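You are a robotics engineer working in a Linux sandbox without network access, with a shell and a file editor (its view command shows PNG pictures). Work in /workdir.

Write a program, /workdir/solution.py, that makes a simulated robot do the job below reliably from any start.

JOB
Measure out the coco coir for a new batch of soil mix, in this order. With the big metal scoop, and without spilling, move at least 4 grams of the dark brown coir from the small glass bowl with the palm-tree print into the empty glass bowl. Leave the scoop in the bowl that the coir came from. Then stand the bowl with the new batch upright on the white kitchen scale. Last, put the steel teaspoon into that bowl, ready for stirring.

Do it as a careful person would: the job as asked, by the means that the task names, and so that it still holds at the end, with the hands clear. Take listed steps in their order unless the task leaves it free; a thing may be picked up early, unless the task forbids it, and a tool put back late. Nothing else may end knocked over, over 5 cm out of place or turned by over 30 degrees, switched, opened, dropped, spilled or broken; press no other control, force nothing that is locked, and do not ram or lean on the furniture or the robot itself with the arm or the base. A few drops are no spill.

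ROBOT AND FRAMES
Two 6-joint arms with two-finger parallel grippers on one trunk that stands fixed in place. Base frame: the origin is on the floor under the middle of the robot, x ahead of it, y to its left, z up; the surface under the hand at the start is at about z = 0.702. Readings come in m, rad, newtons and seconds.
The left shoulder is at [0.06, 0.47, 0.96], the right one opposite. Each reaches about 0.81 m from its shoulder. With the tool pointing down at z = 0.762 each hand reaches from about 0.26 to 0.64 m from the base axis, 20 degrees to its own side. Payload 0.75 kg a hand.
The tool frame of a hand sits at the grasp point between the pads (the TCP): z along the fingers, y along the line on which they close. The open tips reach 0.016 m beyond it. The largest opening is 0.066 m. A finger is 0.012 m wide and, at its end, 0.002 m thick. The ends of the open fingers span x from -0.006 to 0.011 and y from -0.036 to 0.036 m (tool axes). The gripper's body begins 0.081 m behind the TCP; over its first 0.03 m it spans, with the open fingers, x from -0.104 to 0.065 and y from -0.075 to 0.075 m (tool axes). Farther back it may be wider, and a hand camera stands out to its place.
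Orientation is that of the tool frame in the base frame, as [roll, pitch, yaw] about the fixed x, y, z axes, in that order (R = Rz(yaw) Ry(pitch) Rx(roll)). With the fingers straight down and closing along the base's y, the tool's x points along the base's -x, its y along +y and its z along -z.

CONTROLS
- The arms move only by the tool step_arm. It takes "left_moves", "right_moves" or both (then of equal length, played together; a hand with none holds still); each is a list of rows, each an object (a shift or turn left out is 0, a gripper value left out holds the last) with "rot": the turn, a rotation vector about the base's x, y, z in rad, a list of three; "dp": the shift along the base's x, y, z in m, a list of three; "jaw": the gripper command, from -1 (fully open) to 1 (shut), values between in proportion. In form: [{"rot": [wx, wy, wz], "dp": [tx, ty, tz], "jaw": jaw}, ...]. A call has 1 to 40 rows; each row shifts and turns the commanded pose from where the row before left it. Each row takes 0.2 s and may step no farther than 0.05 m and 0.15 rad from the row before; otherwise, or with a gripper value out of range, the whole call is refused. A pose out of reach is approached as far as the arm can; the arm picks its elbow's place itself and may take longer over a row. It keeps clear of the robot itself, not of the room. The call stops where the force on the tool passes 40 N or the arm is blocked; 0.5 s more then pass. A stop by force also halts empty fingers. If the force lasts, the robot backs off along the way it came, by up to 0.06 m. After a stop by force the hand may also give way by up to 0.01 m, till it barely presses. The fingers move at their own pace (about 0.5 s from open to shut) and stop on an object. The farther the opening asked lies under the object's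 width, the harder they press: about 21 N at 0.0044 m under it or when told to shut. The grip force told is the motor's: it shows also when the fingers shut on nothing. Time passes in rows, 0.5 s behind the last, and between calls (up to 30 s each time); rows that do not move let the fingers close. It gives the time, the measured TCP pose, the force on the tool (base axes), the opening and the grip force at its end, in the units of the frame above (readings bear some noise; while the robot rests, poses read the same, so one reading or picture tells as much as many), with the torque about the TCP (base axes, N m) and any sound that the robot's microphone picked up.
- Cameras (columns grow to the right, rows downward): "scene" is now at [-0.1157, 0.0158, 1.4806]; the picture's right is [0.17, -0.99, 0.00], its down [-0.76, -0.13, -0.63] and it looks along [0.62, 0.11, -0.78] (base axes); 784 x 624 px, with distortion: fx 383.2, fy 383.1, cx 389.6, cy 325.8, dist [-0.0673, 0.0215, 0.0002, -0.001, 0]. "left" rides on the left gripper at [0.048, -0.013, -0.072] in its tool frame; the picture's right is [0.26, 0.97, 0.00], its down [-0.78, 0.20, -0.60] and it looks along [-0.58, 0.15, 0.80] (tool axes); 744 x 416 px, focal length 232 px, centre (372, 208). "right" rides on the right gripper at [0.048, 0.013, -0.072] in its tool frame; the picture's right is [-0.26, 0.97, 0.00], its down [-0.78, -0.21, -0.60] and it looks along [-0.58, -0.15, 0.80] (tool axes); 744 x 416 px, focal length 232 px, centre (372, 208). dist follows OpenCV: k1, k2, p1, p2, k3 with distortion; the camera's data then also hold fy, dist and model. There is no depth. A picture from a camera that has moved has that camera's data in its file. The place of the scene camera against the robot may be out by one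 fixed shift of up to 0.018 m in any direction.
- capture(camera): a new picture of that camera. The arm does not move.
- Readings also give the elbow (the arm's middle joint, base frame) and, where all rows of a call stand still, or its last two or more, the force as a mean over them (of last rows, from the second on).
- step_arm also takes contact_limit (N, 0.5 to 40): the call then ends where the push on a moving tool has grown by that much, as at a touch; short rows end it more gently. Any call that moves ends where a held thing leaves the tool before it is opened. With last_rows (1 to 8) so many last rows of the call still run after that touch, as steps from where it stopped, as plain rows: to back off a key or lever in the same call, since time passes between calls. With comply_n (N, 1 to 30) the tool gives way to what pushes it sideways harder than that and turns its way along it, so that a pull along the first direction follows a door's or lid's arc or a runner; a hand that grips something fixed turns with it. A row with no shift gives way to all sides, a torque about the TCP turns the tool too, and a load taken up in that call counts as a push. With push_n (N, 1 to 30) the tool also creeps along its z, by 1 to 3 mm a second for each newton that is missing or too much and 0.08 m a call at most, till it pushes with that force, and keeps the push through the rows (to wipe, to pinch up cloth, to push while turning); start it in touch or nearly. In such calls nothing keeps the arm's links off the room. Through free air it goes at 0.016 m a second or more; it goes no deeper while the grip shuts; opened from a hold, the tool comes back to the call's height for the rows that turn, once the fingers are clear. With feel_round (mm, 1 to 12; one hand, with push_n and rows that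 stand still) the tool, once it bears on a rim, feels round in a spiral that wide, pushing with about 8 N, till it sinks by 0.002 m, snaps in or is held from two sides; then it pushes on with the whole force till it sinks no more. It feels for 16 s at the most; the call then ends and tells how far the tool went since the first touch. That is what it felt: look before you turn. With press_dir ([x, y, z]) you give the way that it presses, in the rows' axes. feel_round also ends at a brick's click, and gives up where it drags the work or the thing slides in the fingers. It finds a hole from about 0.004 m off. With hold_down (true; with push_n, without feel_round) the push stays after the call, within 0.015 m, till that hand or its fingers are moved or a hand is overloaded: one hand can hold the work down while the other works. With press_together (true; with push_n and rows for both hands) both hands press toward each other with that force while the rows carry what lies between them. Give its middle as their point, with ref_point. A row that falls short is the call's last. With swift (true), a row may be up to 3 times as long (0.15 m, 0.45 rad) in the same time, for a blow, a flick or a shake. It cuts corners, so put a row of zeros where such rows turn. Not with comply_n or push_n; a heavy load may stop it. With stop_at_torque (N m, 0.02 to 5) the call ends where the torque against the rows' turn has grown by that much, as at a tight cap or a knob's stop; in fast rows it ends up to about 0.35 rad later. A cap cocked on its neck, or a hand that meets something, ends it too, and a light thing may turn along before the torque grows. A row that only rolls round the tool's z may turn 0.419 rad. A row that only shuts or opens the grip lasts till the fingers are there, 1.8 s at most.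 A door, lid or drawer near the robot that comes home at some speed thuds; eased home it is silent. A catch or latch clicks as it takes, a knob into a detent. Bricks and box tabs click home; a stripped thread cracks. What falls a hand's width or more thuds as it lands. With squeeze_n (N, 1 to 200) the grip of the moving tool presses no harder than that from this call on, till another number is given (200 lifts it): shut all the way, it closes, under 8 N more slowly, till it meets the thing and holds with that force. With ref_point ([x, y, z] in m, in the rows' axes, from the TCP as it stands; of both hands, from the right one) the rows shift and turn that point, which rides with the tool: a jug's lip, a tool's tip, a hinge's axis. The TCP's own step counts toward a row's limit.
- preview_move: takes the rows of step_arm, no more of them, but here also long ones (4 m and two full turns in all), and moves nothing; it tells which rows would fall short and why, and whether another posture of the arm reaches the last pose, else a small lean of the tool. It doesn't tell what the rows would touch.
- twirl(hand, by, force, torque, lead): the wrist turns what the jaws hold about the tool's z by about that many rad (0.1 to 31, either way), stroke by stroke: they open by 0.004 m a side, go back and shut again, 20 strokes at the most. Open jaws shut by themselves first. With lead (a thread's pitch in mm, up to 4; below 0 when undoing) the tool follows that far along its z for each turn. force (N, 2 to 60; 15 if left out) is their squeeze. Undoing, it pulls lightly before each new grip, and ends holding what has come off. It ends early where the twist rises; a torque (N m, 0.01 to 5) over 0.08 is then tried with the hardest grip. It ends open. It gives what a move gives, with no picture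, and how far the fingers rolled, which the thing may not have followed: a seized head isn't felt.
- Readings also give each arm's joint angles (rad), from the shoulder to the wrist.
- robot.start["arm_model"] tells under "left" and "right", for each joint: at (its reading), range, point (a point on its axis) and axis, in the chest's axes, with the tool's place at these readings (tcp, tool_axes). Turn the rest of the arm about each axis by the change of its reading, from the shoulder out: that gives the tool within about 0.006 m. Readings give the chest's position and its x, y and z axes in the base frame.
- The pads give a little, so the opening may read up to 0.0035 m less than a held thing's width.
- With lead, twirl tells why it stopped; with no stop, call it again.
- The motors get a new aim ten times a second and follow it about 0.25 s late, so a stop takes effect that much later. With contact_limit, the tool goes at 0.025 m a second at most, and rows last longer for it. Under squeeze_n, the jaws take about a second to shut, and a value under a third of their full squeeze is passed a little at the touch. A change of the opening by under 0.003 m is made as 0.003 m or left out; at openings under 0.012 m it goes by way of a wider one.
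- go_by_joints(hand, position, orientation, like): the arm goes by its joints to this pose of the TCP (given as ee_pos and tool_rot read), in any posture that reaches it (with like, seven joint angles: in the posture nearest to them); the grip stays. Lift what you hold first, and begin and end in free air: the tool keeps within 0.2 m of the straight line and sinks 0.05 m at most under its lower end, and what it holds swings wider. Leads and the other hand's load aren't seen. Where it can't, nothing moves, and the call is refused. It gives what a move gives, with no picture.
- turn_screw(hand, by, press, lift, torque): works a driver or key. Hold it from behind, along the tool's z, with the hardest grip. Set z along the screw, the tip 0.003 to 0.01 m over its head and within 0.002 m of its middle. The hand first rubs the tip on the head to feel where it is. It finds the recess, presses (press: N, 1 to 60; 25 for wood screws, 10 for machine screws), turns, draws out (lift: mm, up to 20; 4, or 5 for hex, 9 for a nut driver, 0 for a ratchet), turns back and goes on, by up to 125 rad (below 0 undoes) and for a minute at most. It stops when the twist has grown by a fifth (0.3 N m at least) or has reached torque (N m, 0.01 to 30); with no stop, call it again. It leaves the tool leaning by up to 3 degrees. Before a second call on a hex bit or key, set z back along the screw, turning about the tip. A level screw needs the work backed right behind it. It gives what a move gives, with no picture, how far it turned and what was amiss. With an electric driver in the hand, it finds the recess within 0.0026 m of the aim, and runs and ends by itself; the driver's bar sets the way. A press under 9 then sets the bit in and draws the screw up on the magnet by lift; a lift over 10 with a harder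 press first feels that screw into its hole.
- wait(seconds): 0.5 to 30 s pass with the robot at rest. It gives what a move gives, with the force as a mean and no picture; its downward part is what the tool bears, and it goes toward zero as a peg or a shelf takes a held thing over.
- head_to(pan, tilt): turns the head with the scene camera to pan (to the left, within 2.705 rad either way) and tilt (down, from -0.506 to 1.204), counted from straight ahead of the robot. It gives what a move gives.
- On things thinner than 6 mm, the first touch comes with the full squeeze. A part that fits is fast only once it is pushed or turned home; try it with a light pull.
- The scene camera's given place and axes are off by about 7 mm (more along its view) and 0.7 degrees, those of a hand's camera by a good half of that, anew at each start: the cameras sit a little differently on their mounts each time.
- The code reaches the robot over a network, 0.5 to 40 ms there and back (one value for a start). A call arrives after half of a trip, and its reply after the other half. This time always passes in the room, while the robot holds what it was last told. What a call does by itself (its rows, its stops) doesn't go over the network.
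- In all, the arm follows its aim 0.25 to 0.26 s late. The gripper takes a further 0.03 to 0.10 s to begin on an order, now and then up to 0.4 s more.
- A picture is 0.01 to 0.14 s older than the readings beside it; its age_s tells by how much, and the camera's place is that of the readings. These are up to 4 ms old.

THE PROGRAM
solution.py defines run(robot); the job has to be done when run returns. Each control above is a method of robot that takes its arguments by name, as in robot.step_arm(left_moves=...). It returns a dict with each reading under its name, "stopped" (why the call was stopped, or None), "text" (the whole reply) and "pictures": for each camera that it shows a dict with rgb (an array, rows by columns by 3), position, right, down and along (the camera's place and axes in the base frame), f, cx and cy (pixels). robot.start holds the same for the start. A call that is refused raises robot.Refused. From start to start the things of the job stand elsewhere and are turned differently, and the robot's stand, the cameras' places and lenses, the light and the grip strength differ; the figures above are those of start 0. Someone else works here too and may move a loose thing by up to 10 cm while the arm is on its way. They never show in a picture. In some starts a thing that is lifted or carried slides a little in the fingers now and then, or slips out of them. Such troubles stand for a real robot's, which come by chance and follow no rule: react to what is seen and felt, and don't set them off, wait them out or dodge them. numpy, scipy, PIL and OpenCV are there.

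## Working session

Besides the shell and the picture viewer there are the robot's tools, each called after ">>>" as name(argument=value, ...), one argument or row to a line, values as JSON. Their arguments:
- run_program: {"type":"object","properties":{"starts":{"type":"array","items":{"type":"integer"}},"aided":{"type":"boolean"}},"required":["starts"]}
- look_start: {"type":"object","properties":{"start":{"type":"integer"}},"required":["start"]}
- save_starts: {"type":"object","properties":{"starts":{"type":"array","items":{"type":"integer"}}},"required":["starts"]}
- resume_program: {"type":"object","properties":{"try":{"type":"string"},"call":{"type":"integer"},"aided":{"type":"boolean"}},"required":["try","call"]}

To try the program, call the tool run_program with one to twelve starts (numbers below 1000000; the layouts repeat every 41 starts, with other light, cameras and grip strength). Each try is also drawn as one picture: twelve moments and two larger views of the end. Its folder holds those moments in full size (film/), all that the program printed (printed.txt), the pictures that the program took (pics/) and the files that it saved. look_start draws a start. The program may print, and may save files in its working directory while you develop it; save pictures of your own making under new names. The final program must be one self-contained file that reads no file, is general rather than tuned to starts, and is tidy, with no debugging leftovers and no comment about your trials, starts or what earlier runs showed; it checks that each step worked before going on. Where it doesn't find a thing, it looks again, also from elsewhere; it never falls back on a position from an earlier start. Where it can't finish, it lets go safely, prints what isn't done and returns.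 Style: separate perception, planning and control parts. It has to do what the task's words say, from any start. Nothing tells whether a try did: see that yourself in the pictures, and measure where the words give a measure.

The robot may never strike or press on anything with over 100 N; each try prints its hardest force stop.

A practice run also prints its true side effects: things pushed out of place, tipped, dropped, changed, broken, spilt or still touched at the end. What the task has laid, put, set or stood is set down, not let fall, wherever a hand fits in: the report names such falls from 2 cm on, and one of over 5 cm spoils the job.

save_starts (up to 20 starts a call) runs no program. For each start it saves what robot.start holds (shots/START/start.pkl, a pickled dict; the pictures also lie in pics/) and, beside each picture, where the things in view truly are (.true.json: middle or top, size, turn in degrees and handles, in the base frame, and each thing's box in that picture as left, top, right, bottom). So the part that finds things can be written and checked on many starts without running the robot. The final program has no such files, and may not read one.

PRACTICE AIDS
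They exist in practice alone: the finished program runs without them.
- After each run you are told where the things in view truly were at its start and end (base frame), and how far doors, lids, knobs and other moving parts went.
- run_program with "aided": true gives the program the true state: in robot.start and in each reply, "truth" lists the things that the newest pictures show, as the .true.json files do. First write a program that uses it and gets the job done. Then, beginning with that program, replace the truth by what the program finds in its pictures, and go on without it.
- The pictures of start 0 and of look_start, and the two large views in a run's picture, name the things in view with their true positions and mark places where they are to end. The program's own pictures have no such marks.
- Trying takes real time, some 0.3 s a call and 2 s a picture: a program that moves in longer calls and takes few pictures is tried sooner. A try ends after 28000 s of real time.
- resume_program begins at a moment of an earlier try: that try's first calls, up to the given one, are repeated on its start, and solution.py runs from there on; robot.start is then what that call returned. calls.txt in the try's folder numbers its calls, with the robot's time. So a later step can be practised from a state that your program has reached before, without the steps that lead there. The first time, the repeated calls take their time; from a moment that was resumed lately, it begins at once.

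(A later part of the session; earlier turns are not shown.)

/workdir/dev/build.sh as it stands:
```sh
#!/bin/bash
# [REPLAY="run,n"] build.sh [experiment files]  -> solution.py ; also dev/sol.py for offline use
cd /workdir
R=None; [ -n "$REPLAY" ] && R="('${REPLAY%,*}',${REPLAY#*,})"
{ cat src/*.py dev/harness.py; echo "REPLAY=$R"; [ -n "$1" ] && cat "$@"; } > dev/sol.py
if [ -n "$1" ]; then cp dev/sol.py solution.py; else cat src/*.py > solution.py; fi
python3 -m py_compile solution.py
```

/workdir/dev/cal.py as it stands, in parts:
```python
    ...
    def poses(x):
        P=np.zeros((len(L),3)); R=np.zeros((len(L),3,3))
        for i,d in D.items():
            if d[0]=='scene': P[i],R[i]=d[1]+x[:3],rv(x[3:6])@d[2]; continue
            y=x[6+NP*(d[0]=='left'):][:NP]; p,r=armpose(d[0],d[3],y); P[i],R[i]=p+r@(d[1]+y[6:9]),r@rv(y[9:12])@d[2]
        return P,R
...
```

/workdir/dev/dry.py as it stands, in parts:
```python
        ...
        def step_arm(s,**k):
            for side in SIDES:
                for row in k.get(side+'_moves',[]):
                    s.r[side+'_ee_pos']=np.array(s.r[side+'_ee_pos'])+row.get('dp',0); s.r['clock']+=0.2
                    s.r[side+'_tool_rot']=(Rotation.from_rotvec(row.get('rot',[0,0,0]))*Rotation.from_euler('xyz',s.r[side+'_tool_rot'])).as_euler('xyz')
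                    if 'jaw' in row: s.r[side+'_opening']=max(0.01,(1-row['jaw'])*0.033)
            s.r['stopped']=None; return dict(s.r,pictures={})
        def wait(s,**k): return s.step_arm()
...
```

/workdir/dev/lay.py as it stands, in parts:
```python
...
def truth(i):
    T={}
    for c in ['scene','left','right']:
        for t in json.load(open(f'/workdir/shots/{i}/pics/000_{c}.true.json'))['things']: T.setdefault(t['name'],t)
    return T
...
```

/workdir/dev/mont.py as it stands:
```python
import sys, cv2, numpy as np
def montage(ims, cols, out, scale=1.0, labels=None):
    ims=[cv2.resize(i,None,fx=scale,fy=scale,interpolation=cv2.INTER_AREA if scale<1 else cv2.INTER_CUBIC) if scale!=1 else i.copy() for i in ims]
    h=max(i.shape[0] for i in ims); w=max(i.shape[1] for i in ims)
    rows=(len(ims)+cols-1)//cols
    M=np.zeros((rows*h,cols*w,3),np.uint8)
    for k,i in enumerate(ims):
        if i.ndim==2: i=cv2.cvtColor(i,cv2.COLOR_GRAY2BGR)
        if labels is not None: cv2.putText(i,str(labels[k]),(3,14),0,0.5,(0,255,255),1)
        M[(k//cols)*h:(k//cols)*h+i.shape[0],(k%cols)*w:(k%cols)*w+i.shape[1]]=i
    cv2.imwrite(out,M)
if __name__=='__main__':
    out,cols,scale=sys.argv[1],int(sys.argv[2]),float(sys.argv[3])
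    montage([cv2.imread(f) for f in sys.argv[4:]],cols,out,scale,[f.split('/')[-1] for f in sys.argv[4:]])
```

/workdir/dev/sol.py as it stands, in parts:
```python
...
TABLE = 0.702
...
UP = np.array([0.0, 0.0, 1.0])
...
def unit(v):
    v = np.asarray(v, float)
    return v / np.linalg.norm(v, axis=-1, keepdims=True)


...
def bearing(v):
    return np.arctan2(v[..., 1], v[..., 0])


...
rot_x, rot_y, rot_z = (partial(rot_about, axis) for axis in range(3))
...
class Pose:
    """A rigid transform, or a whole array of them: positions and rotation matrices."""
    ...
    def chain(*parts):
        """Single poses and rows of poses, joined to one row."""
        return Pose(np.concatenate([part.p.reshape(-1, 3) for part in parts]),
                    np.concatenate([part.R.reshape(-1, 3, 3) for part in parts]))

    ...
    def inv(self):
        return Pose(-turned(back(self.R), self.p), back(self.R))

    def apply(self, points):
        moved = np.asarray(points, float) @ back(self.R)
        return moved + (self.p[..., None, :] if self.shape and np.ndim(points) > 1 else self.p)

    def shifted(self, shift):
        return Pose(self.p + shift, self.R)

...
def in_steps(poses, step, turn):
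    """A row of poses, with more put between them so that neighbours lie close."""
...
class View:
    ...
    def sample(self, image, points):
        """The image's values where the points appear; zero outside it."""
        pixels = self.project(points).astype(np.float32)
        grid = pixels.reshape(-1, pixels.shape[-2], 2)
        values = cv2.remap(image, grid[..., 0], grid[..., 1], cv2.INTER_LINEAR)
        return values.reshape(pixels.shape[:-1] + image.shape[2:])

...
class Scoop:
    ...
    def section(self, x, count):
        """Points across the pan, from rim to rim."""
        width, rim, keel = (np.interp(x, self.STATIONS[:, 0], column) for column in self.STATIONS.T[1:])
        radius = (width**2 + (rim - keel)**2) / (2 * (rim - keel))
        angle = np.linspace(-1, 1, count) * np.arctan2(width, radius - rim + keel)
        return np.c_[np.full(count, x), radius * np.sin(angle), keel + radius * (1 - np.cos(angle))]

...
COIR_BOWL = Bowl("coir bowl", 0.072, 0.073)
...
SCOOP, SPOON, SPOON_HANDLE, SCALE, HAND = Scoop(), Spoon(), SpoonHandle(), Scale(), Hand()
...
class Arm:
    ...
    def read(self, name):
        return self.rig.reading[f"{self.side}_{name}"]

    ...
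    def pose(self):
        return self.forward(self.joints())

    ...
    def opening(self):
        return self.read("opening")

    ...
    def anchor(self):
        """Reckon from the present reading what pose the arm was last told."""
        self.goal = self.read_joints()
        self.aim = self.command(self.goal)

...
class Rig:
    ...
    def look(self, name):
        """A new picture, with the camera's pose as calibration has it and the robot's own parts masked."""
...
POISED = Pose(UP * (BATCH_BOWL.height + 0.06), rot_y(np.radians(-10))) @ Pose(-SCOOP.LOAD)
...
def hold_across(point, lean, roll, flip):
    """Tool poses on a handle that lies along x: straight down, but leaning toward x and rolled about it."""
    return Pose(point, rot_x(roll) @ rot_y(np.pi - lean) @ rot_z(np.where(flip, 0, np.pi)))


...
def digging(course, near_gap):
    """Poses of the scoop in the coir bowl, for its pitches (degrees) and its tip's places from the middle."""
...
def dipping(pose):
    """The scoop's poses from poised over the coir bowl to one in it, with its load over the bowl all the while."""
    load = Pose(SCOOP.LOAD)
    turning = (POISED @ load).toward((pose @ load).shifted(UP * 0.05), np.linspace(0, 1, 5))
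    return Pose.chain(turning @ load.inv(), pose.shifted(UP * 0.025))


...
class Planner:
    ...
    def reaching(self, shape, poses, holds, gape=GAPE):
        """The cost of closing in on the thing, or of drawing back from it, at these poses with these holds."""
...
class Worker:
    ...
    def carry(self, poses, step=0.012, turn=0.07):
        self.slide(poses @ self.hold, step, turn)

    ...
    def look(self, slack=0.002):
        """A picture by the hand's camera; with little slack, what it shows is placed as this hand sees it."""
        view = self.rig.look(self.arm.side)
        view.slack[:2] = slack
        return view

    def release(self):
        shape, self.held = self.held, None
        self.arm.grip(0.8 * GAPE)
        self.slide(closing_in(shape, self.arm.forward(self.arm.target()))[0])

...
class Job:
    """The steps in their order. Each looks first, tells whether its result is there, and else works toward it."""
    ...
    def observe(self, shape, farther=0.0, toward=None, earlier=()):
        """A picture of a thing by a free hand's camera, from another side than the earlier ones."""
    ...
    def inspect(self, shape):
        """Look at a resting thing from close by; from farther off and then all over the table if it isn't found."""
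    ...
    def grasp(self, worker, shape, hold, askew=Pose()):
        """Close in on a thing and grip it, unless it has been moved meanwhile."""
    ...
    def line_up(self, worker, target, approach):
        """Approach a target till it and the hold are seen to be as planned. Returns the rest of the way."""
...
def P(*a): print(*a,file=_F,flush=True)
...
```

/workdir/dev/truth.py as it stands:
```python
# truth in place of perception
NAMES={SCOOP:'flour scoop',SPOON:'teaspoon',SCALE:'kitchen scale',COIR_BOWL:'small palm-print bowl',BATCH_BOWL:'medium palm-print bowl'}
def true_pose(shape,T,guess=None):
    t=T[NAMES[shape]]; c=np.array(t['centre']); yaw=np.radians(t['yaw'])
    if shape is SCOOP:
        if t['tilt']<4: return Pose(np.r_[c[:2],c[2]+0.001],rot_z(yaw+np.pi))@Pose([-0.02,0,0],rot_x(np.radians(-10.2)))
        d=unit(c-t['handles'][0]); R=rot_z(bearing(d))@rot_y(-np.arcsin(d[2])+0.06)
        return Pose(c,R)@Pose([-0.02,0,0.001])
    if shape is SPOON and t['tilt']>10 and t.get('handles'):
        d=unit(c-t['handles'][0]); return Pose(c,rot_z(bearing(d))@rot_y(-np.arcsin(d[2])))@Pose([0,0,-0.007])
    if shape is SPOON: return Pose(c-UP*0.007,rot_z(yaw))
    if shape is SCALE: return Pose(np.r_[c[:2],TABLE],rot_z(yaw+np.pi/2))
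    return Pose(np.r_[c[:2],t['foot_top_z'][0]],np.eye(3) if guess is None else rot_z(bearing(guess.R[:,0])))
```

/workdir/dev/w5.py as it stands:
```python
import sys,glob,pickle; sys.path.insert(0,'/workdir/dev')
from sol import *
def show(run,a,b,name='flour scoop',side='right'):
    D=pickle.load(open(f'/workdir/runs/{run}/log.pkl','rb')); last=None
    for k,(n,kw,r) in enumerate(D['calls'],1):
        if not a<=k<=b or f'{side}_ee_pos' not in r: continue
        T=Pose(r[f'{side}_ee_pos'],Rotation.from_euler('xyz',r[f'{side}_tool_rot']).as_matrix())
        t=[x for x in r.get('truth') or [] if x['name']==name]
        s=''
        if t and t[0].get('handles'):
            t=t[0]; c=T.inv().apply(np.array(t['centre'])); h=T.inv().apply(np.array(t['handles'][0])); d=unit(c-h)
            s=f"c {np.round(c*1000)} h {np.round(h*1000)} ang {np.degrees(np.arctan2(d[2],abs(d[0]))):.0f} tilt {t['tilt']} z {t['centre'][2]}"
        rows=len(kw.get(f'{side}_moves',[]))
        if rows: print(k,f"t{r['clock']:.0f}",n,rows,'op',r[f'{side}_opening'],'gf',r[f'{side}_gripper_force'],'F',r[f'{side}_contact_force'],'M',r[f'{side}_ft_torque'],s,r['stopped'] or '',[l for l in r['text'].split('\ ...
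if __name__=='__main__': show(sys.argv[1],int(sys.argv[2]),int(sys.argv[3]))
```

```bash
cd /workdir; export OMP_NUM_THREADS=1 OPENBLAS_NUM_THREADS=1; cat > dev/x2.py <<'E'
def _ml(self):
    w=self.right
    stroke=self.line_up(w,COIR_BOWL,partial(self.poise,w.plan.strokes))
    B=self.poses[COIR_BOWL]; T=self.rig.robot.truth; off=B.p-np.r_[T[NAMES[COIR_BOWL]]['centre'][:2],TABLE]; Rh=rot_z(bearing(stroke[0].R[:,0]))
    w.carry(stroke[:5],0.01,0.07)
    dense=in_steps(stroke[4:],0.008,0.06)
    for k in range(1,dense.shape[0]):
        w.carry(dense[k],0.005,0.04)
        t=T[NAMES[SCOOP]]; b=T[NAMES[COIR_BOWL]]; c=np.array(t['centre'])+off; d=unit(np.array(t['centre'])-t['handles'][0])
        now=self.poses[SCOOP]; pit=lambda R:np.degrees(-np.arcsin(R[2,0]))
        tp=Pose(c,rot_z(bearing(d))@rot_y(-np.arcsin(d[2])))@Pose([-0.02,0,0.001])
        P(k,'plan pitch',round(pit(dense[k].R)),'tip',np.round((dense[k].apply(SCOOP.TIP)-B.p)@Rh*1000),'| read-plan tip',np.round((now.apply(SCOOP.TIP)-dense[k].apply(SCOOP.TIP))@Rh*1000),'pitch',round(pit(now.R)-pit(dense[k].R),1),
          '| true-read mid',np.round((c-now.apply(SCOOP.MIDDLE))@Rh*1000),'pitch',round(np.degrees(-np.arcsin(d[2]))-pit(now.R),1),'low',round((t['foot_top_z'][0]-TABLE)*1000),'tilt',t['tilt'],'| bowl',np.round((np.array(b['centre'])+off-B.p)@Rh*1000)[:2],'F',np.round(w.arm.read('contact_force')@Rh))
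        if k%2==0: w.look()
    raise EndOfLog
Job.move_load=_ml
_run1=run
def run(robot):
    try: _run1(robot)
    except EndOfLog: pass
E
REPLAY=022_start11,87 dev/build.sh dev/truth.py dev/trace.py dev/x2.py
```

```text
(no output)
```

>>> resume_program(
  try="022_start11",
  call=87,
  aided=true,
)

```text
start 11: the program ran to its end; ended at 268 s after 70 calls; force stops 0; side effects: spilled 8 ml or g; scoop is still touched; something was spilt; picture: runs/023_start11/film.png
truly, at the start (base frame, m): flour scoop middle [0.293, -0.381, 0.723], turned 113.0 degrees; small palm-print bowl middle [0.46, -0.22, 0.738], turned -90.0 degrees; medium palm-print bowl middle [0.37, -0.05, 0.742], turned -90.0 degrees; kitchen scale pan top [0.338, 0.14, 0.72], turned -90.0 degrees; teaspoon middle [0.48, 0.05, 0.709], turned -90.0 degrees; kitchen scale middle [0.32, 0.14, 0.711], turned -90.0 degrees; kitchen scale tare button middle [0.234, 0.085, 0.721], slid to -0.0 (shut 0.0, open 0.002); small nursery pot middle [0.495, -0.42, 0.744], turned -90.0 degrees; potted climbing plant middle [0.69, -0.37, 0.815], turned -90.0 degrees; small flamingo bowl middle [0.61, 0.195, 0.738], turned -35.0 degrees; plain glass tumbler middle [0.515, 0.325, 0.745], turned -20.0 degrees
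truly, at the end (base frame, m): flour scoop middle [0.442, -0.14, 0.812], turned 105.0 degrees; small palm-print bowl middle [0.46, -0.22, 0.738], turned -90.0 degrees; medium palm-print bowl middle [0.37, -0.05, 0.742], turned -90.0 degrees; kitchen scale pan top [0.338, 0.14, 0.72], turned -90.0 degrees; teaspoon middle [0.48, 0.05, 0.709], turned -90.0 degrees; kitchen scale middle [0.32, 0.14, 0.711], turned -90.0 degrees; kitchen scale tare button middle [0.234, 0.085, 0.721], slid to -0.0 (shut 0.0, open 0.002); small nursery pot middle [0.495, -0.42, 0.744], turned -90.0 degrees; potted climbing plant middle [0.69, -0.37, 0.815], turned -90.0 degrees; small flamingo bowl middle [0.61, 0.195, 0.738], turned -35.0 degrees; big palm-print bowl middle [0.8, -0.106, 0.758], turned -90.0 degrees; plain glass tumbler middle [0.515, 0.325, 0.745], turned -20.0 degrees; paper cocktail parasol middle [0.821, 0.119, 0.83], turned -85.0 degrees; flamingo tumbler middle [0.842, 0.053, 0.745], turned -90.0 degrees
truly, parts that move: kitchen scale tare button slides from 0 (shut) to 2 (open) mm: -0 at the start, -0 to -0 on the way, -0 at the end
```

```bash
cd /workdir; grep plan runs/023_start11/out.txt | tail -40 | cut -c1-190; python3 dev/mont.py view/a.png 4 0.5 $(ls runs/023_start11/pics/*right.png | tail -16)
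```

```text
   -> right open 0.0166 planned [-12   0   0] ypr[  0   0 180] err [ 2.528 -0.275 -1.325]
1 plan pitch 65 tip [-28.  -0.  31.] | read-plan tip [-1. -1. -2.] pitch 0.2 | true-read mid [-5.  3. -4.] pitch 4.9 low 23 tilt 67 | bowl [0. 0.] F [-1.  5.  4.]
2 plan pitch 65 tip [-28.  -0.  25.] | read-plan tip [-1. -1. -1.] pitch 0.3 | true-read mid [-5.  4. -4.] pitch 4.8 low 17 tilt 67 | bowl [0. 0.] F [1. 0. 5.]
3 plan pitch 65 tip [-28.  -0.  18.] | read-plan tip [-1. -2. -1.] pitch 0.3 | true-read mid [-5.  3. -4.] pitch 5.0 low 11 tilt 67 | bowl [0. 0.] F [ 0. -4.  6.]
4 plan pitch 65 tip [-28.  -0.  12.] | read-plan tip [-1.  1.  0.] pitch 0.4 | true-read mid [-5.  3. -4.] pitch 3.9 low 6 tilt 66 | bowl [0. 0.] F [ 1. -2.  6.]
5 plan pitch 63 tip [-24.  -0.  11.] | read-plan tip [-3. -0. -1.] pitch 0.6 | true-read mid [-4.  4. -4.] pitch 2.8 low 4 tilt 63 | bowl [0. 0.] F [-0.  6. -7.]
6 plan pitch 60 tip [-20.  -0.  10.] | read-plan tip [-3. -1. -1.] pitch 0.4 | true-read mid [-4.  3. -4.] pitch 2.8 low 4 tilt 61 | bowl [0. 0.] F [ 1.  3. -7.]
7 plan pitch 58 tip [-16.  -0.  10.] | read-plan tip [-3. -2. -1.] pitch 0.4 | true-read mid [-4.  4. -4.] pitch 3.0 low 3 tilt 59 | bowl [0. 0.] F [ 0. -3. -6.]
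8 plan pitch 55 tip [-11.  -0.   9.] | read-plan tip [-4. -0. -1.] pitch 0.6 | true-read mid [-4.  3. -4.] pitch 3.0 low 2 tilt 56 | bowl [0. 0.] F [ 1. -2. -6.]
9 plan pitch 53 tip [-6. -0.  8.] | read-plan tip [-4. -0. -1.] pitch 0.6 | true-read mid [-3.  4. -4.] pitch 2.3 low 2 tilt 53 | bowl [0. 0.] F [ 0.  0. -6.]
10 plan pitch 50 tip [-1. -0.  8.] | read-plan tip [-3. -0. -1.] pitch 0.6 | true-read mid [-3.  4. -4.] pitch 1.7 low 1 tilt 49 | bowl [0. 0.] F [-0. -1. -7.]
11 plan pitch 48 tip [ 4. -0.  9.] | read-plan tip [-4. -1. -2.] pitch 0.5 | true-read mid [-3.  3. -3.] pitch 0.6 low 1 tilt 47 | bowl [0. 0.] F [-0.  1. -6.]
12 plan pitch 45 tip [ 9. -0. 10.] | read-plan tip [-3. -1. -3.] pitch 0.2 | true-read mid [-3.  4. -4.] pitch 1.8 low 1 tilt 44 | bowl [0. 0.] F [-1.  4. -8.]
13 plan pitch 43 tip [14. -0. 11.] | read-plan tip [-3. -2. -3.] pitch 0.6 | true-read mid [-3.  3. -4.] pitch 1.3 low 2 tilt 42 | bowl [0. 0.] F [ 0. -3. -8.]
14 plan pitch 40 tip [21. -0. 11.] | read-plan tip [-3. -1. -3.] pitch 0.4 | true-read mid [-2.  3. -4.] pitch 1.3 low 2 tilt 39 | bowl [0. 0.] F [ 1. -2. -6.]
15 plan pitch 37 tip [28. -0. 12.] | read-plan tip [-3. -1. -2.] pitch 0.4 | true-read mid [-2.  3. -4.] pitch 1.3 low 4 tilt 36 | bowl [0. 0.] F [ 2. -2. -7.]
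16 plan pitch 35 tip [33. -0. 15.] | read-plan tip [-2. -1. -2.] pitch 0.3 | true-read mid [-2.  3. -4.] pitch 1.9 low 6 tilt 34 | bowl [0. 0.] F [-0. -1. -7.]
17 plan pitch 32 tip [38. -0. 18.] | read-plan tip [-3. -1. -2.] pitch 0.4 | true-read mid [-2.  3. -5.] pitch 3.0 low 8 tilt 33 | bowl [0. 0.] F [-1.  2. -7.]
18 plan pitch 30 tip [42. -0. 22.] | read-plan tip [-3. -0. -1.] pitch 0.2 | true-read mid [-2.  3. -6.] pitch 4.5 low 8 tilt 32 | bowl [0. 0.] F [ 0. -1. -6.]
19 plan pitch 27 tip [46. -0. 26.] | read-plan tip [-3. -1. -1.] pitch 0.4 | true-read mid [-2.  3. -7.] pitch 6.9 low 9 tilt 31 | bowl [0. 0.] F [ 1. -4. -5.]
20 plan pitch 24 tip [49. -0. 32.] | read-plan tip [-2. -1. -1.] pitch 0.4 | true-read mid [-3.  3. -8.] pitch 9.1 low 10 tilt 30 | bowl [0. 0.] F [ 1. -3. -6.]
21 plan pitch 21 tip [51. -0. 39.] | read-plan tip [-2. -1. -0.] pitch 0.1 | true-read mid [-3.  4. -9.] pitch 12.4 low 10 tilt 31 | bowl [0. 0.] F [ 2. -8. -4.]
22 plan pitch 19 tip [52. -0. 44.] | read-plan tip [-2.  1.  1.] pitch 0.4 | true-read mid [ -3.   4. -10.] pitch 14.4 low 11 tilt 32 | bowl [0. 0.] F [  5. -17.   1.]
23 plan pitch 16 tip [52. -0. 49.] | read-plan tip [ 0.  0. -0.] pitch 0.0 | true-read mid [ -3.   3. -10.] pitch 15.2 low 14 tilt 29 | bowl [0. 0.] F [  7. -18.   3.]
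24 plan pitch 14 tip [52. -0. 54.] | read-plan tip [ 1.  1. -1.] pitch 0.2 | true-read mid [ -1.   3. -10.] pitch 15.0 low 18 tilt 27 | bowl [0. 0.] F [  8. -18.   3.]
25 plan pitch 11 tip [52. -0. 61.] | read-plan tip [ 1.  2. -1.] pitch 0.0 | true-read mid [ -1.   3. -10.] pitch 15.0 low 23 tilt 24 | bowl [0. 0.] F [  8. -19.   2.]
26 plan pitch 9 tip [51. -0. 67.] | read-plan tip [ 1.  1. -1.] pitch 0.1 | true-read mid [ -1.   3. -11.] pitch 15.6 low 29 tilt 22 | bowl [0. 0.] F [  8. -16.   2.]
27 plan pitch 6 tip [50. -0. 73.] | read-plan tip [ 0.  1. -1.] pitch 0.1 | true-read mid [ -1.   3. -11.] pitch 15.5 low 34 tilt 20 | bowl [0. 0.] F [  9. -19.   1.]
28 plan pitch 3 tip [49. -0. 82.] | read-plan tip [ 0. -0. -2.] pitch 0.2 | true-read mid [ -0.   4. -12.] pitch 18.4 low 34 tilt 20 | bowl [0. 0.] F [ 10. -19.   1.]
29 plan pitch 0 tip [47. -0. 90.] | read-plan tip [ 0.  1. -2.] pitch 0.2 | true-read mid [  1.   3. -14.] pitch 23.1 low 32 tilt 22 | bowl [0. 0.] F [ 11. -20.   0.]
30 plan pitch -3 tip [45. -0. 99.] | read-plan tip [-0.  1. -2.] pitch 0.2 | true-read mid [  1.   4. -15.] pitch 23.3 low 40 tilt 19 | bowl [0. 0.] F [ 13. -20.  -0.]
31 plan pitch -6 tip [ 43.  -0. 110.] | read-plan tip [-1.  0. -2.] pitch 0.1 | true-read mid [  2.   3. -14.] pitch 23.6 low 50 tilt 16 | bowl [0. 0.] F [ 13. -19.   1.]
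32 plan pitch -9 tip [ 40.  -0. 121.] | read-plan tip [ 0.  0. -2.] pitch 0.1 | true-read mid [  2.   4. -14.] pitch 24.1 low 61 tilt 14 | bowl [0. 0.] F [ 13. -20.   1.]
33 plan pitch -12 tip [ 37.  -0. 132.] | read-plan tip [-1.  1. -1.] pitch 0.0 | true-read mid [  3.   3. -19.] pitch 33.3 low 51 tilt 19 | bowl [0. 0.] F [ 13. -18.   0.]
34 plan pitch -11 tip [ 33.  -0. 132.] | read-plan tip [ 1. -0. -3.] pitch -0.2 | true-read mid [  3.   3. -18.] pitch 32.5 low 50 tilt 20 | bowl [0. 0.] F [ 11. -16.  -2.]
35 plan pitch -10 tip [ 28.  -0. 132.] | read-plan tip [ 0.  1. -3.] pitch 0.0 | true-read mid [  2.   2. -18.] pitch 32.5 low 49 tilt 21 | bowl [0. 0.] F [  8. -13.  -3.]
```

View /workdir/view/a.png

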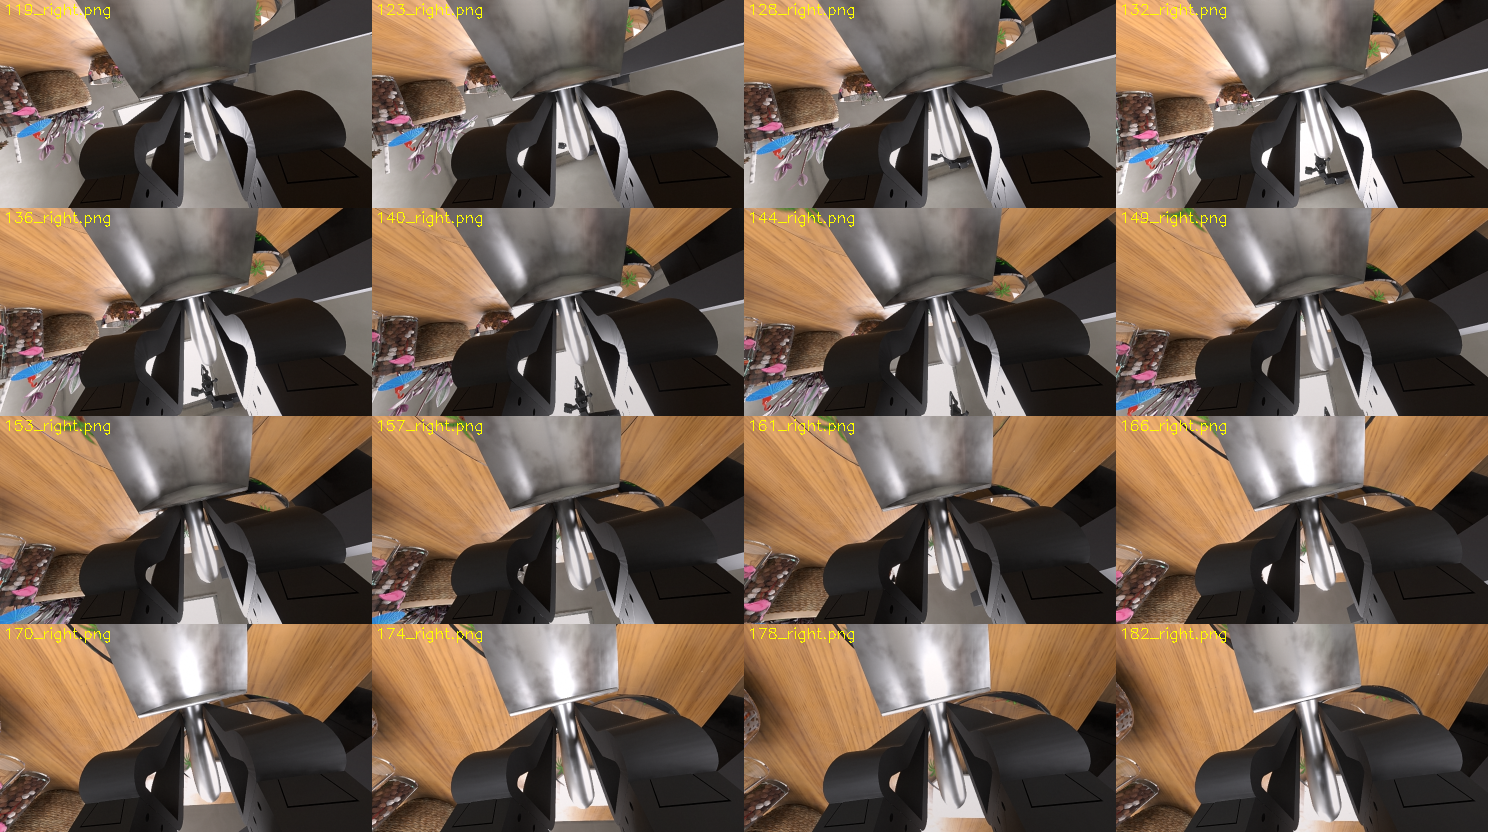

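```bash
cd /workdir; export OMP_NUM_THREADS=1 OPENBLAS_NUM_THREADS=1; cat > dev/x3.py <<'E'
def _ang(self):
    w=self.right; t=self.rig.robot.truth[NAMES[SCOOP]]; T=w.arm.pose()
    c=T.inv().apply(np.array(t['centre'])); h=T.inv().apply(np.array(t['handles'][0])); d=unit(c-h)
    return np.degrees(np.arctan2(d[2],abs(d[0])))
def _ml(self):
    w=self.right
    stroke=self.line_up(w,COIR_BOWL,partial(self.poise,w.plan.strokes))
    for k in range(3):
        w.carry(stroke[-1].shifted(UP*0.05)); a=_ang(self); w.carry(stroke[-1]); P('air',round(a),round(_ang(self)))
    for up in (0.045,0.02,0.012,0.006):
        s=stroke.shifted(UP*up)
        w.carry(s[:5],0.01,0.07); out=[_ang(self)]
        for k in range(5,s.shape[0]):
            w.carry(s[k],0.005,0.04); out.append(_ang(self))
        P('stroke',up,np.round(out).astype(int),'F',w.arm.read('gripper_force'),w.arm.opening())
        self.rig.look('scene')
    raise EndOfLog
Job.move_load=_ml
_run1=run
def run(robot):
    try: _run1(robot)
    except EndOfLog: pass
E
REPLAY=022_start11,87 dev/build.sh dev/truth.py dev/trace.py dev/x3.py
```

```text
(no output)
```

>>> resume_program(
  try="022_start11",
  call=87,
  aided=true,
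)

```text
start 11: the program ran to its end; ended at 309 s after 66 calls; force stops 0; side effects: spilled 14 ml or g; scoop is still touched; something was spilt; picture: runs/024_start11/film.png
truly, at the start (base frame, m): flour scoop middle [0.293, -0.381, 0.723], turned 113.0 degrees; small palm-print bowl middle [0.46, -0.22, 0.738], turned -90.0 degrees; medium palm-print bowl middle [0.37, -0.05, 0.742], turned -90.0 degrees; kitchen scale pan top [0.338, 0.14, 0.72], turned -90.0 degrees; teaspoon middle [0.48, 0.05, 0.709], turned -90.0 degrees; kitchen scale middle [0.32, 0.14, 0.711], turned -90.0 degrees; kitchen scale tare button middle [0.234, 0.085, 0.721], slid to -0.0 (shut 0.0, open 0.002); small nursery pot middle [0.495, -0.42, 0.744], turned -90.0 degrees; potted climbing plant middle [0.69, -0.37, 0.815], turned -90.0 degrees; small flamingo bowl middle [0.61, 0.195, 0.738], turned -35.0 degrees; plain glass tumbler middle [0.515, 0.325, 0.745], turned -20.0 degrees
truly, at the end (base frame, m): flour scoop middle [0.443, -0.144, 0.821], turned 105.0 degrees; small palm-print bowl middle [0.46, -0.22, 0.738], turned -90.0 degrees; medium palm-print bowl middle [0.37, -0.05, 0.742], turned -90.0 degrees; kitchen scale pan top [0.338, 0.14, 0.72], turned -90.0 degrees; teaspoon middle [0.48, 0.05, 0.709], turned -90.0 degrees; kitchen scale middle [0.32, 0.14, 0.711], turned -90.0 degrees; kitchen scale tare button middle [0.234, 0.085, 0.721], slid to -0.0 (shut 0.0, open 0.002); small nursery pot middle [0.495, -0.42, 0.744], turned -90.0 degrees; potted climbing plant middle [0.69, -0.37, 0.815], turned -90.0 degrees; small flamingo bowl middle [0.61, 0.195, 0.738], turned -35.0 degrees; big palm-print bowl middle [0.8, -0.106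, 0.758], turned -90.0 degrees; plain glass tumbler middle [0.515, 0.325, 0.745], turned -20.0 degrees; paper cocktail parasol middle [0.821, 0.119, 0.83], turned -85.0 degrees
truly, parts that move: kitchen scale tare button slides from 0 (shut) to 2 (open) mm: -0 at the start, -0 to -0 on the way, -0 at the end
```

```bash
cd /workdir; grep -E '^(air|stroke)' runs/024_start11/out.txt
```

```text
air 5 5
air 6 5
air 5 6
stroke 0.045 [6 5 6 5 5 5 5 5 6 6 6 6 6 5] F 21.7 0.0166
stroke 0.02 [6 5 5 6 6 6 6 7 6 6 6 7 6 7] F 21.2 0.0166
stroke 0.012 [ 6  7  7  6  7  7  8 12 18 21 21 21 21 21] F 21.1 0.0162
stroke 0.006 [11  6  4  3  3  4  8 12 16 20 21 22 22 22] F 21.7 0.016
```

```bash
cd /workdir; export OMP_NUM_THREADS=1 OPENBLAS_NUM_THREADS=1; cat > dev/x4.py <<'E'
def _ang(self):
    w=self.right; t=self.rig.robot.truth[NAMES[SCOOP]]; T=w.arm.pose()
    c=T.inv().apply(np.array(t['centre'])); h=T.inv().apply(np.array(t['handles'][0])); d=unit(c-h)
    return np.degrees(np.arctan2(d[2],abs(d[0])))
def _mk(course):
    s=digging([(p,x/1000) for p,x in course],0.005); return Pose.chain(dipping(s[0]),s,POISED)
HEAD=[(65,-28),(58,-16),(50,-1),(43,14)]
VARIANTS={'A':HEAD+[(37,28),(32,30),(26,29),(19,28),(12,28),(4,28),(-4,28),(-12,30)],
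 'B':HEAD+[(37,28),(32,37),(29,34),(24,32),(17,32),(10,32),(2,32),(-6,32),(-12,32)],
 'C':HEAD+[(37,28),(33,34),(28,37),(22,38),(15,38),(7,38),(-2,36),(-12,34)]}
ORDER=ORDER_
def _yield(self):
    w=self.right
    v=self.observe(SCOOP); s=self.rig.look('scene')
    pts=np.concatenate([SCOOP.section(x,31) for x in np.arange(0.03,0.131,0.001)]); pts=pts[np.abs(pts[:,1])<0.028]+[0,0,0.004]
    X=self.poses[SCOOP].apply(pts); rgb=v.sample(v.rgb,X).astype(float)
    dark=(rgb[:,0]>1.5*rgb[:,2]+5)&(rgb[:,1]<75)
    return dark.mean()*0.1*0.06*2200
def _ml(self):
    w=self.right
    stroke=self.line_up(w,COIR_BOWL,partial(self.poise,w.plan.strokes))
    F=stroke[-1]@POISED.inv()
    for name in ORDER:
        s=F@_mk(VARIANTS[name])
        w.carry(s[1:5],0.01,0.07); out=[_ang(self)]
        w.carry(s[5:9],0.005,0.04); out.append(_ang(self))
        for k in range(9,s.shape[0]):
            w.carry(s[k],0.005,0.04); out.append(_ang(self))
        P('stroke',name,np.round(out).astype(int),'yield',round(_yield(self),1),'call',self.rig.robot.n,self.rig.robot.truth[NAMES[COIR_BOWL]]['centre'])
        if name is not ORDER[-1] or ORDER.count(name)>1:
            w.carry(s[1:6],0.01,0.07); self.rig.robot.wait(seconds=1.0); w.carry(s[:6][::-1],0.01,0.07)
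    raise EndOfLog
Job.move_load=_ml
_run1=run
def run(robot):
    try: _run1(robot)
    except EndOfLog: pass
E
echo "ORDER_='ABCABC'" > dev/x4o.py; REPLAY=022_start11,87 dev/build.sh dev/truth.py dev/trace.py dev/x4o.py dev/x4.py; cd dev; python3 -c "
from sol import *; import sol
for n,c in VARIANTS.items():
    S=sol._mk(c); print(n,[(int(np.round(np.degrees(np.arcsin(-S[k].R[2,0])))),*np.round(S[k].apply(SCOOP.TIP)[::2]*1000).astype(int).tolist()) for k in range(8,S.shape[0])])
"
```

```text
A [(50, -1, 8), (43, 14, 11), (37, 28, 12), (32, 30, 22), (26, 29, 36), (19, 28, 50), (12, 28, 62), (4, 28, 78), (-4, 28, 103), (-12, 30, 132), (-10, 28, 132)]
B [(50, -1, 8), (43, 14, 11), (37, 28, 12), (32, 37, 18), (29, 34, 28), (24, 32, 40), (17, 32, 53), (10, 32, 65), (2, 32, 83), (-6, 32, 110), (-12, 32, 132), (-10, 28, 132)]
C [(50, -1, 8), (43, 14, 11), (37, 28, 12), (33, 34, 19), (28, 37, 27), (22, 38, 40), (15, 38, 54), (7, 38, 71), (-2, 36, 95), (-12, 34, 132), (-10, 28, 132)]
```

>>> resume_program(
  try="022_start11",
  call=87,
  aided=true,
)

```text
start 11: the program ran to its end; ended at 564 s after 134 calls; force stops 0; side effects: spilled 15 ml or g; scoop is still touched; something was spilt; picture: runs/025_start11/film.png
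truly, at the start (base frame, m): flour scoop middle [0.293, -0.381, 0.723], turned 113.0 degrees; small palm-print bowl middle [0.46, -0.22, 0.738], turned -90.0 degrees; medium palm-print bowl middle [0.37, -0.05, 0.742], turned -90.0 degrees; kitchen scale pan top [0.338, 0.14, 0.72], turned -90.0 degrees; teaspoon middle [0.48, 0.05, 0.709], turned -90.0 degrees; kitchen scale middle [0.32, 0.14, 0.711], turned -90.0 degrees; kitchen scale tare button middle [0.234, 0.085, 0.721], slid to -0.0 (shut 0.0, open 0.002); small nursery pot middle [0.495, -0.42, 0.744], turned -90.0 degrees; potted climbing plant middle [0.69, -0.37, 0.815], turned -90.0 degrees; small flamingo bowl middle [0.61, 0.195, 0.738], turned -35.0 degrees; plain glass tumbler middle [0.515, 0.325, 0.745], turned -20.0 degrees
truly, at the end (base frame, m): flour scoop middle [0.445, -0.143, 0.83], turned 106.0 degrees; small palm-print bowl middle [0.46, -0.221, 0.738], turned -90.0 degrees; medium palm-print bowl middle [0.37, -0.05, 0.742], turned -90.0 degrees; kitchen scale pan top [0.338, 0.14, 0.72], turned -90.0 degrees; teaspoon middle [0.48, 0.05, 0.709], turned -90.0 degrees; kitchen scale middle [0.32, 0.14, 0.711], turned -90.0 degrees; kitchen scale tare button middle [0.234, 0.085, 0.721], slid to -0.0 (shut 0.0, open 0.002); small nursery pot middle [0.495, -0.42, 0.744], turned -90.0 degrees; potted climbing plant middle [0.69, -0.37, 0.815], turned -90.0 degrees; small flamingo bowl middle [0.61, 0.195, 0.738], turned -35.0 degrees; big palm-print bowl middle [0.8, -0.106, 0.758], turned -90.0 degrees; plain glass tumbler middle [0.515, 0.325, 0.745], turned -20.0 degrees; paper cocktail parasol middle [0.821, 0.119, 0.83], turned -85.0 degrees; flamingo tumbler middle [0.842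, 0.053, 0.745], turned -90.0 degrees
truly, parts that move: kitchen scale tare button slides from 0 (shut) to 2 (open) mm: -0 at the start, -0 to -0 on the way, -0 at the end
```

```bash
cd /workdir; grep -E '^(air|stroke)' runs/025_start11/out.txt; tail -3 runs/025_start11/out.txt; python3 dev/mont.py view/a.png 3 0.66 $(ls runs/025_start11/pics/*left.png | tail -6)
```

```text
stroke A [15 -1  1  0  0  3  6  5  6 10 10  9] yield 4.4 call 104 [0.46, -0.22, 0.738]
stroke B [11  0  1  2  2  3  5  8  7  9 10 10 10] yield 5.3 call 127 [0.46, -0.22, 0.738]
stroke C [12 -2 -1  1  2  3  9 10  9  9 44 40] yield 0.1 call 149 [0.46, -0.22, 0.738]
stroke A [14 -3 -2 -2 -1 -2  0 -1 -1 -1  0  0] yield 4.0 call 171 [0.46, -0.22, 0.738]
stroke B [ 1 -2 -2 -2  0 -1 -1  0 -1  0  0  0  0] yield 3.7 call 194 [0.46, -0.221, 0.738]
stroke C [ 1 -1 -2 -2 -1  0  0  1  1  1  1  2] yield 4.6 call 216 [0.46, -0.221, 0.738]
stroke B [ 1 -2 -2 -2  0 -1 -1  0 -1  0  0  0  0] yield 3.7 call 194 [0.46, -0.221, 0.738]
stroke C [ 1 -1 -2 -2 -1  0  0  1  1  1  1  2] yield 4.6 call 216 [0.46, -0.221, 0.738]
peak MB 372 cpu 40
```

View /workdir/view/a.png

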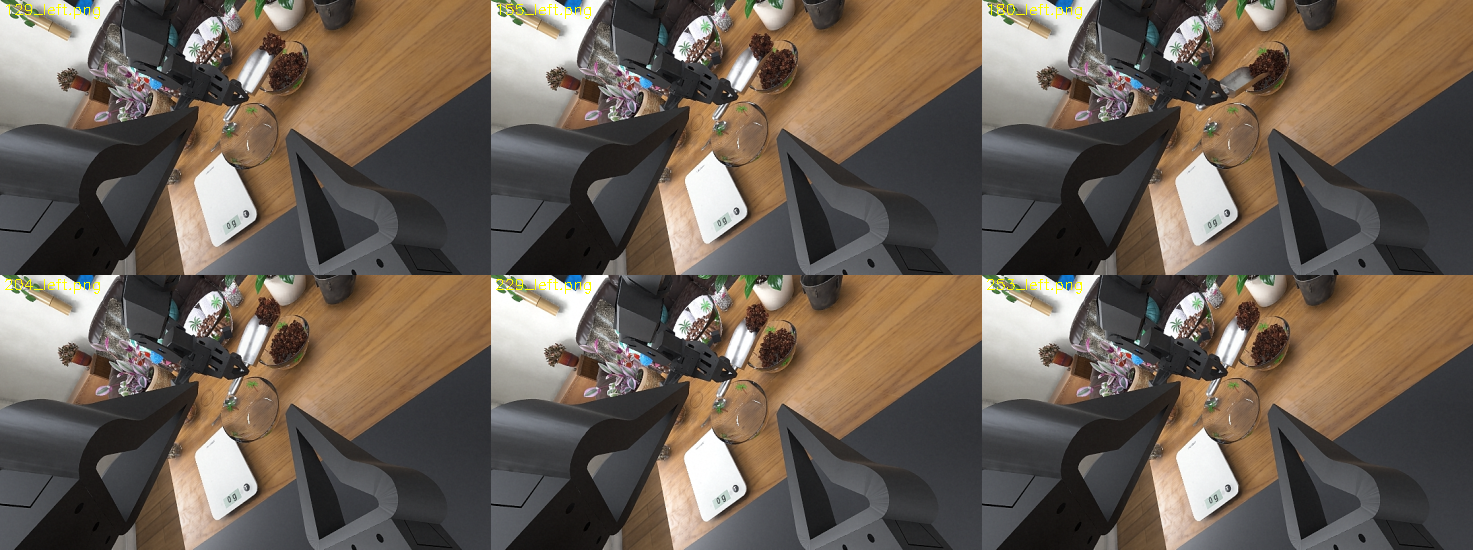

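```bash
cd /workdir; python3 dev/w5.py 025_start11 85 230 | awk '{print $1,$2,$4,$6,$8; for(i=17;i<=NF;i++) printf "%s ",$i; print ""}' | paste - - | cut -c1-130 | awk 'NR<12 || (NR>34 && NR<62) || NR%6==0'
```

```text
86 t179 1 0.0166 21.0	c [36. -2. 3.] h [-29. -1. -1.] ang 4 tilt 13 z 0.828 [] 
88 t215 20 0.0164 20.8	c [38. 1. 12.] h [-26. 1. -5.] ang 15 tilt 76 z 0.862 [] 
89 t219 19 0.0162 20.6	c [37. 1. 3.] h [-29. 1. 5.] ang -1 tilt 47 z 0.801 [] 
90 t221 4 0.0162 21.1	c [37. 0. 4.] h [-28. 1. 4.] ang 0 tilt 40 z 0.794 [] 
91 t222 3 0.0162 21.7	c [38. -0. 4.] h [-28. -0. 4.] ang -0 tilt 35 z 0.79 [] 
92 t223 3 0.0162 20.9	c [37. 0. 3.] h [-28. 0. 3.] ang -0 tilt 30 z 0.792 [] 
93 t224 3 0.0162 21.1	c [38. -1. 5.] h [-28. -0. 2.] ang 3 tilt 27 z 0.795 [] 
94 t226 4 0.0162 20.8	c [38. -0. 6.] h [-27. -1. -0.] ang 5 tilt 23 z 0.799 [] 
95 t227 4 0.0164 21.2	c [38. -1. 5.] h [-27. -0. 0.] ang 4 tilt 16 z 0.798 [] 
96 t228 4 0.0162 21.2	c [38. -1. 5.] h [-27. -1. -1.] ang 5 tilt 11 z 0.798 [] 
97 t230 4 0.0164 20.7	c [38. -2. 6.] h [-26. -2. -4.] ang 9 tilt 8 z 0.807 [] 
98 t231 4 0.0164 21.0	c [38. -1. 6.] h [-26. -1. -4.] ang 9 tilt 11 z 0.821 [] 
112 t280 4 0.0162 21.3	c [38. 1. 5.] h [-28. 1. 4.] ang 1 tilt 41 z 0.794 [] 
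118 t287 4 0.0162 20.5	c [38. -1. 6.] h [-27. -1. -1.] ang 6 tilt 16 z 0.798 [] 
132 t329 24 0.0158 20.7	c [42. -2. 9.] h [-22. -2. -5.] ang 12 tilt 9 z 0.824 [] 
137 t341 2 0.0158 21.3	c [42. -0. 6.] h [-24. 0. 4.] ang 2 tilt 33 z 0.788 [] 
138 t342 3 0.0158 21.3	c [42. -0. 5.] h [-24. -0. 2.] ang 3 tilt 29 z 0.79 [] 
139 t343 3 0.0158 21.3	c [42. 0. 9.] h [-24. -1. -1.] ang 8 tilt 29 z 0.793 [] 
140 t345 4 0.0158 21.1	c [42. -1. 9.] h [-23. -1. -1.] ang 9 tilt 22 z 0.792 [] 
141 t346 4 0.0158 21.4	c [42. -0. 8.] h [-23. -1. -2.] ang 9 tilt 15 z 0.796 [] 
142 t347 4 0.0158 20.7	c [42. -2. 8.] h [-22. -2. -2.] ang 9 tilt 9 z 0.802 [] 
143 t349 5 0.0158 21.1	c [36. -2. 26.] h [-12. -1. -19.] ang 44 tilt 30 z 0.803 [] 
144 t350 2 0.0158 21.2	c [38. -1. 25.] h [-13. -1. -18.] ang 40 tilt 28 z 0.805 [] 
152 t381 23 0.0155 21.2	c [43. 1. 11.] h [-22. 1. -0.] ang 10 tilt 72 z 0.836 [] 
154 t388 24 0.0158 20.6	c [42. -1. 11.] h [-21. -1. -6.] ang 15 tilt 8 z 0.822 [] 
155 t392 20 0.0155 20.9	c [43. 2. 14.] h [-20. 1. -2.] ang 14 tilt 75 z 0.857 [] 
156 t396 19 0.0155 20.7	c [43. 1. 3.] h [-22. 1. 7.] ang -3 tilt 45 z 0.799 [] 
157 t398 4 0.0155 21.1	c [43. 1. 3.] h [-23. 1. 7.] ang -3 tilt 38 z 0.793 [] 
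158 t399 3 0.0155 21.3	c [43. 0. 4.] h [-23. 0. 7.] ang -2 tilt 33 z 0.788 [] 
159 t400 3 0.0155 20.9	c [43. 0. 4.] h [-23. 1. 5.] ang -2 tilt 29 z 0.79 [] 
160 t401 3 0.0155 20.4	c [43. -0. 3.] h [-23. 0. 5.] ang -2 tilt 23 z 0.794 [] 
161 t402 4 0.0155 20.8	c [44. -0. 3.] h [-22. -0. 5.] ang -1 tilt 17 z 0.798 [] 
162 t404 4 0.0155 20.8	c [43. -1. 3.] h [-22. -0. 5.] ang -2 tilt 11 z 0.8 [] 
163 t405 4 0.0155 21.0	c [43. -1. 3.] h [-22. -1. 5.] ang -2 tilt 9 z 0.802 [] 
164 t406 4 0.0155 20.7	c [43. -2. 2.] h [-22. -1. 4.] ang -2 tilt 12 z 0.813 [] 
165 t408 4 0.0155 21.3	c [43. -1. 2.] h [-22. -1. 3.] ang -1 tilt 18 z 0.828 [] 
166 t409 2 0.0155 20.8	c [43. -2. 2.] h [-22. -2. 3.] ang -1 tilt 17 z 0.826 [] 
174 t439 23 0.0155 21.1	c [44. 1. 5.] h [-21. 1. 5.] ang 0 tilt 62 z 0.839 [] 
176 t446 24 0.0155 20.8	c [44. -1. 2.] h [-22. -1. 3.] ang -0 tilt 15 z 0.831 [] 
177 t451 20 0.0155 20.6	c [44. 1. 5.] h [-21. 1. 5.] ang 0 tilt 62 z 0.862 [] 
178 t455 19 0.0155 20.8	c [43. 1. 4.] h [-22. 1. 6.] ang -2 tilt 45 z 0.798 [] 
179 t456 4 0.0155 20.9	c [43. 0. 4.] h [-22. 0. 6.] ang -2 tilt 38 z 0.793 [] 
184 t462 4 0.0155 21.1	c [44. -1. 3.] h [-22. -0. 4.] ang -1 tilt 16 z 0.798 [] 
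197 t498 23 0.0155 20.8	c [44. 1. 6.] h [-22. 1. 6.] ang 0 tilt 63 z 0.837 [] 
204 t518 2 0.0155 21.2	c [43. 0. 4.] h [-23. 0. 5.] ang -1 tilt 30 z 0.789 [] 
210 t526 5 0.0155 21.1	c [44. -1. 3.] h [-21. -1. 2.] ang 1 tilt 16 z 0.827 [] 
```

```bash
cd /workdir; export OMP_NUM_THREADS=1 OPENBLAS_NUM_THREADS=1; cat > dev/x5.py <<'E'
def _rel(self):
    w=self.right; t=self.rig.robot.truth[NAMES[SCOOP]]; T=w.arm.pose()
    c=T.inv().apply(np.array(t['centre'])); h=T.inv().apply(np.array(t['handles'][0])); d=unit(c-h)
    return np.degrees(np.arctan2(d[2],abs(d[0]))),c
def _fill(self):
    w=self.right; self.inspect(SCOOP); first=True
    for x,dz,lean in TESTS:
        if not first: self.inspect(SCOOP)
        first=False
        hold=hold_across(np.array([x/1000,0,dz/1000]),np.radians(lean),np.radians(8),False)
        alt=hold_across(np.array([x/1000,0,dz/1000]),np.radians(lean),np.radians(8),True)
        if w.plan.reaching(SCOOP,self.poses[SCOOP],Pose.chain(hold,alt)).argmin(): hold=alt
        self.grasp(w,SCOOP,hold)
        a0,c0=_rel(self); w.carry(w.origin.shifted(UP*0.07)); out=[_rel(self)[0]-a0]
        for amp in (0.015,0.03,0.05,0.08):
            rows=[{'dp':[0,0,amp]},{'dp':[0,0,0]},{'dp':[0,0,-amp]},{'dp':[0,0,0]}]*2
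            self.rig.reading=self.rig.robot.step_arm(right_moves=rows,swift=True); out.append(_rel(self)[0]-a0)
            if abs(out[-1])>12: break
        P('test',x,dz,lean,'open',w.arm.opening(),'c',np.round(c0*1000),'droop',np.round(out).astype(int),'call',self.rig.robot.n)
        w.arm.anchor(); w.carry(w.origin,0.005); w.release()
    raise EndOfLog
Job.fill=_fill
NUDGE=0.0
_run1=run
def run(robot):
    try: _run1(robot)
    except EndOfLog: pass
E
echo "TESTS=[(-14,0,0),(-20,0,0),(-26,0,0),(-33,0,0),(-20,5,0),(-26,5,0),(-22,0,25),(-28,0,25),(-28,5,25)]" > dev/x4o.py; REPLAY=022_start11,61 dev/build.sh dev/truth.py dev/trace.py dev/x4o.py dev/x5.py
```

```text
(no output)
```

>>> resume_program(
  try="022_start11",
  call=61,
  aided=true,
)

```text
start 11: the program ran to its end; ended at 498 s after 184 calls; force stops 0; side effects: none; picture: runs/026_start11/film.png
truly, at the start (base frame, m): flour scoop middle [0.293, -0.381, 0.723], turned 113.0 degrees; small palm-print bowl middle [0.46, -0.22, 0.738], turned -90.0 degrees; medium palm-print bowl middle [0.37, -0.05, 0.742], turned -90.0 degrees; kitchen scale pan top [0.338, 0.14, 0.72], turned -90.0 degrees; teaspoon middle [0.48, 0.05, 0.709], turned -90.0 degrees; kitchen scale middle [0.32, 0.14, 0.711], turned -90.0 degrees; kitchen scale tare button middle [0.234, 0.085, 0.721], slid to -0.0 (shut 0.0, open 0.002); small nursery pot middle [0.495, -0.42, 0.744], turned -90.0 degrees; potted climbing plant middle [0.69, -0.37, 0.815], turned -90.0 degrees; small flamingo bowl middle [0.61, 0.195, 0.738], turned -35.0 degrees; plain glass tumbler middle [0.515, 0.325, 0.745], turned -20.0 degrees
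truly, at the end (base frame, m): flour scoop middle [0.272, -0.398, 0.723], turned 111.0 degrees; small palm-print bowl middle [0.46, -0.22, 0.738], turned -90.0 degrees; medium palm-print bowl middle [0.37, -0.05, 0.742], turned -90.0 degrees; kitchen scale pan top [0.338, 0.14, 0.72], turned -90.0 degrees; teaspoon middle [0.48, 0.05, 0.709], turned -90.0 degrees; small nursery pot middle [0.495, -0.42, 0.744], turned -90.0 degrees; wooden spoon middle [0.25, -0.7, 0.71], turned -90.0 degrees; plain glass tumbler middle [0.515, 0.325, 0.745], turned -20.0 degrees
truly, parts that move: kitchen scale tare button slides from 0 (shut) to 2 (open) mm: -0 at the start, -0 to -0 on the way, -0 at the end
T: 110 the right arm stopped: it fell short
T: 122 the right arm stopped: it fell short
T: 134 the right arm stopped: it fell short
T: 146 the right arm stopped: it fell short
T: 158 the right arm stopped: it fell short
T: 159 the right arm stopped: it fell short
T: 170 the right arm stopped: it fell short
T: 182 the right arm stopped: it fell short
T: 194 the right arm stopped: it fell short
T: 206 the right arm stopped: it fell short
T: 207 the right arm stopped: it fell short
T: 219 the right arm stopped: it fell short
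T: 231 the right arm stopped: it fell short
T: 243 the right arm stopped: it fell short
T: 244 the right arm stopped: it fell short
Stopped, since the right arm stopped: it fell short. Not done: moving the coir into the empty bowl; leaving the scoop in the coir bowl; standing the batch on the scale; putting the teaspoon in.
```

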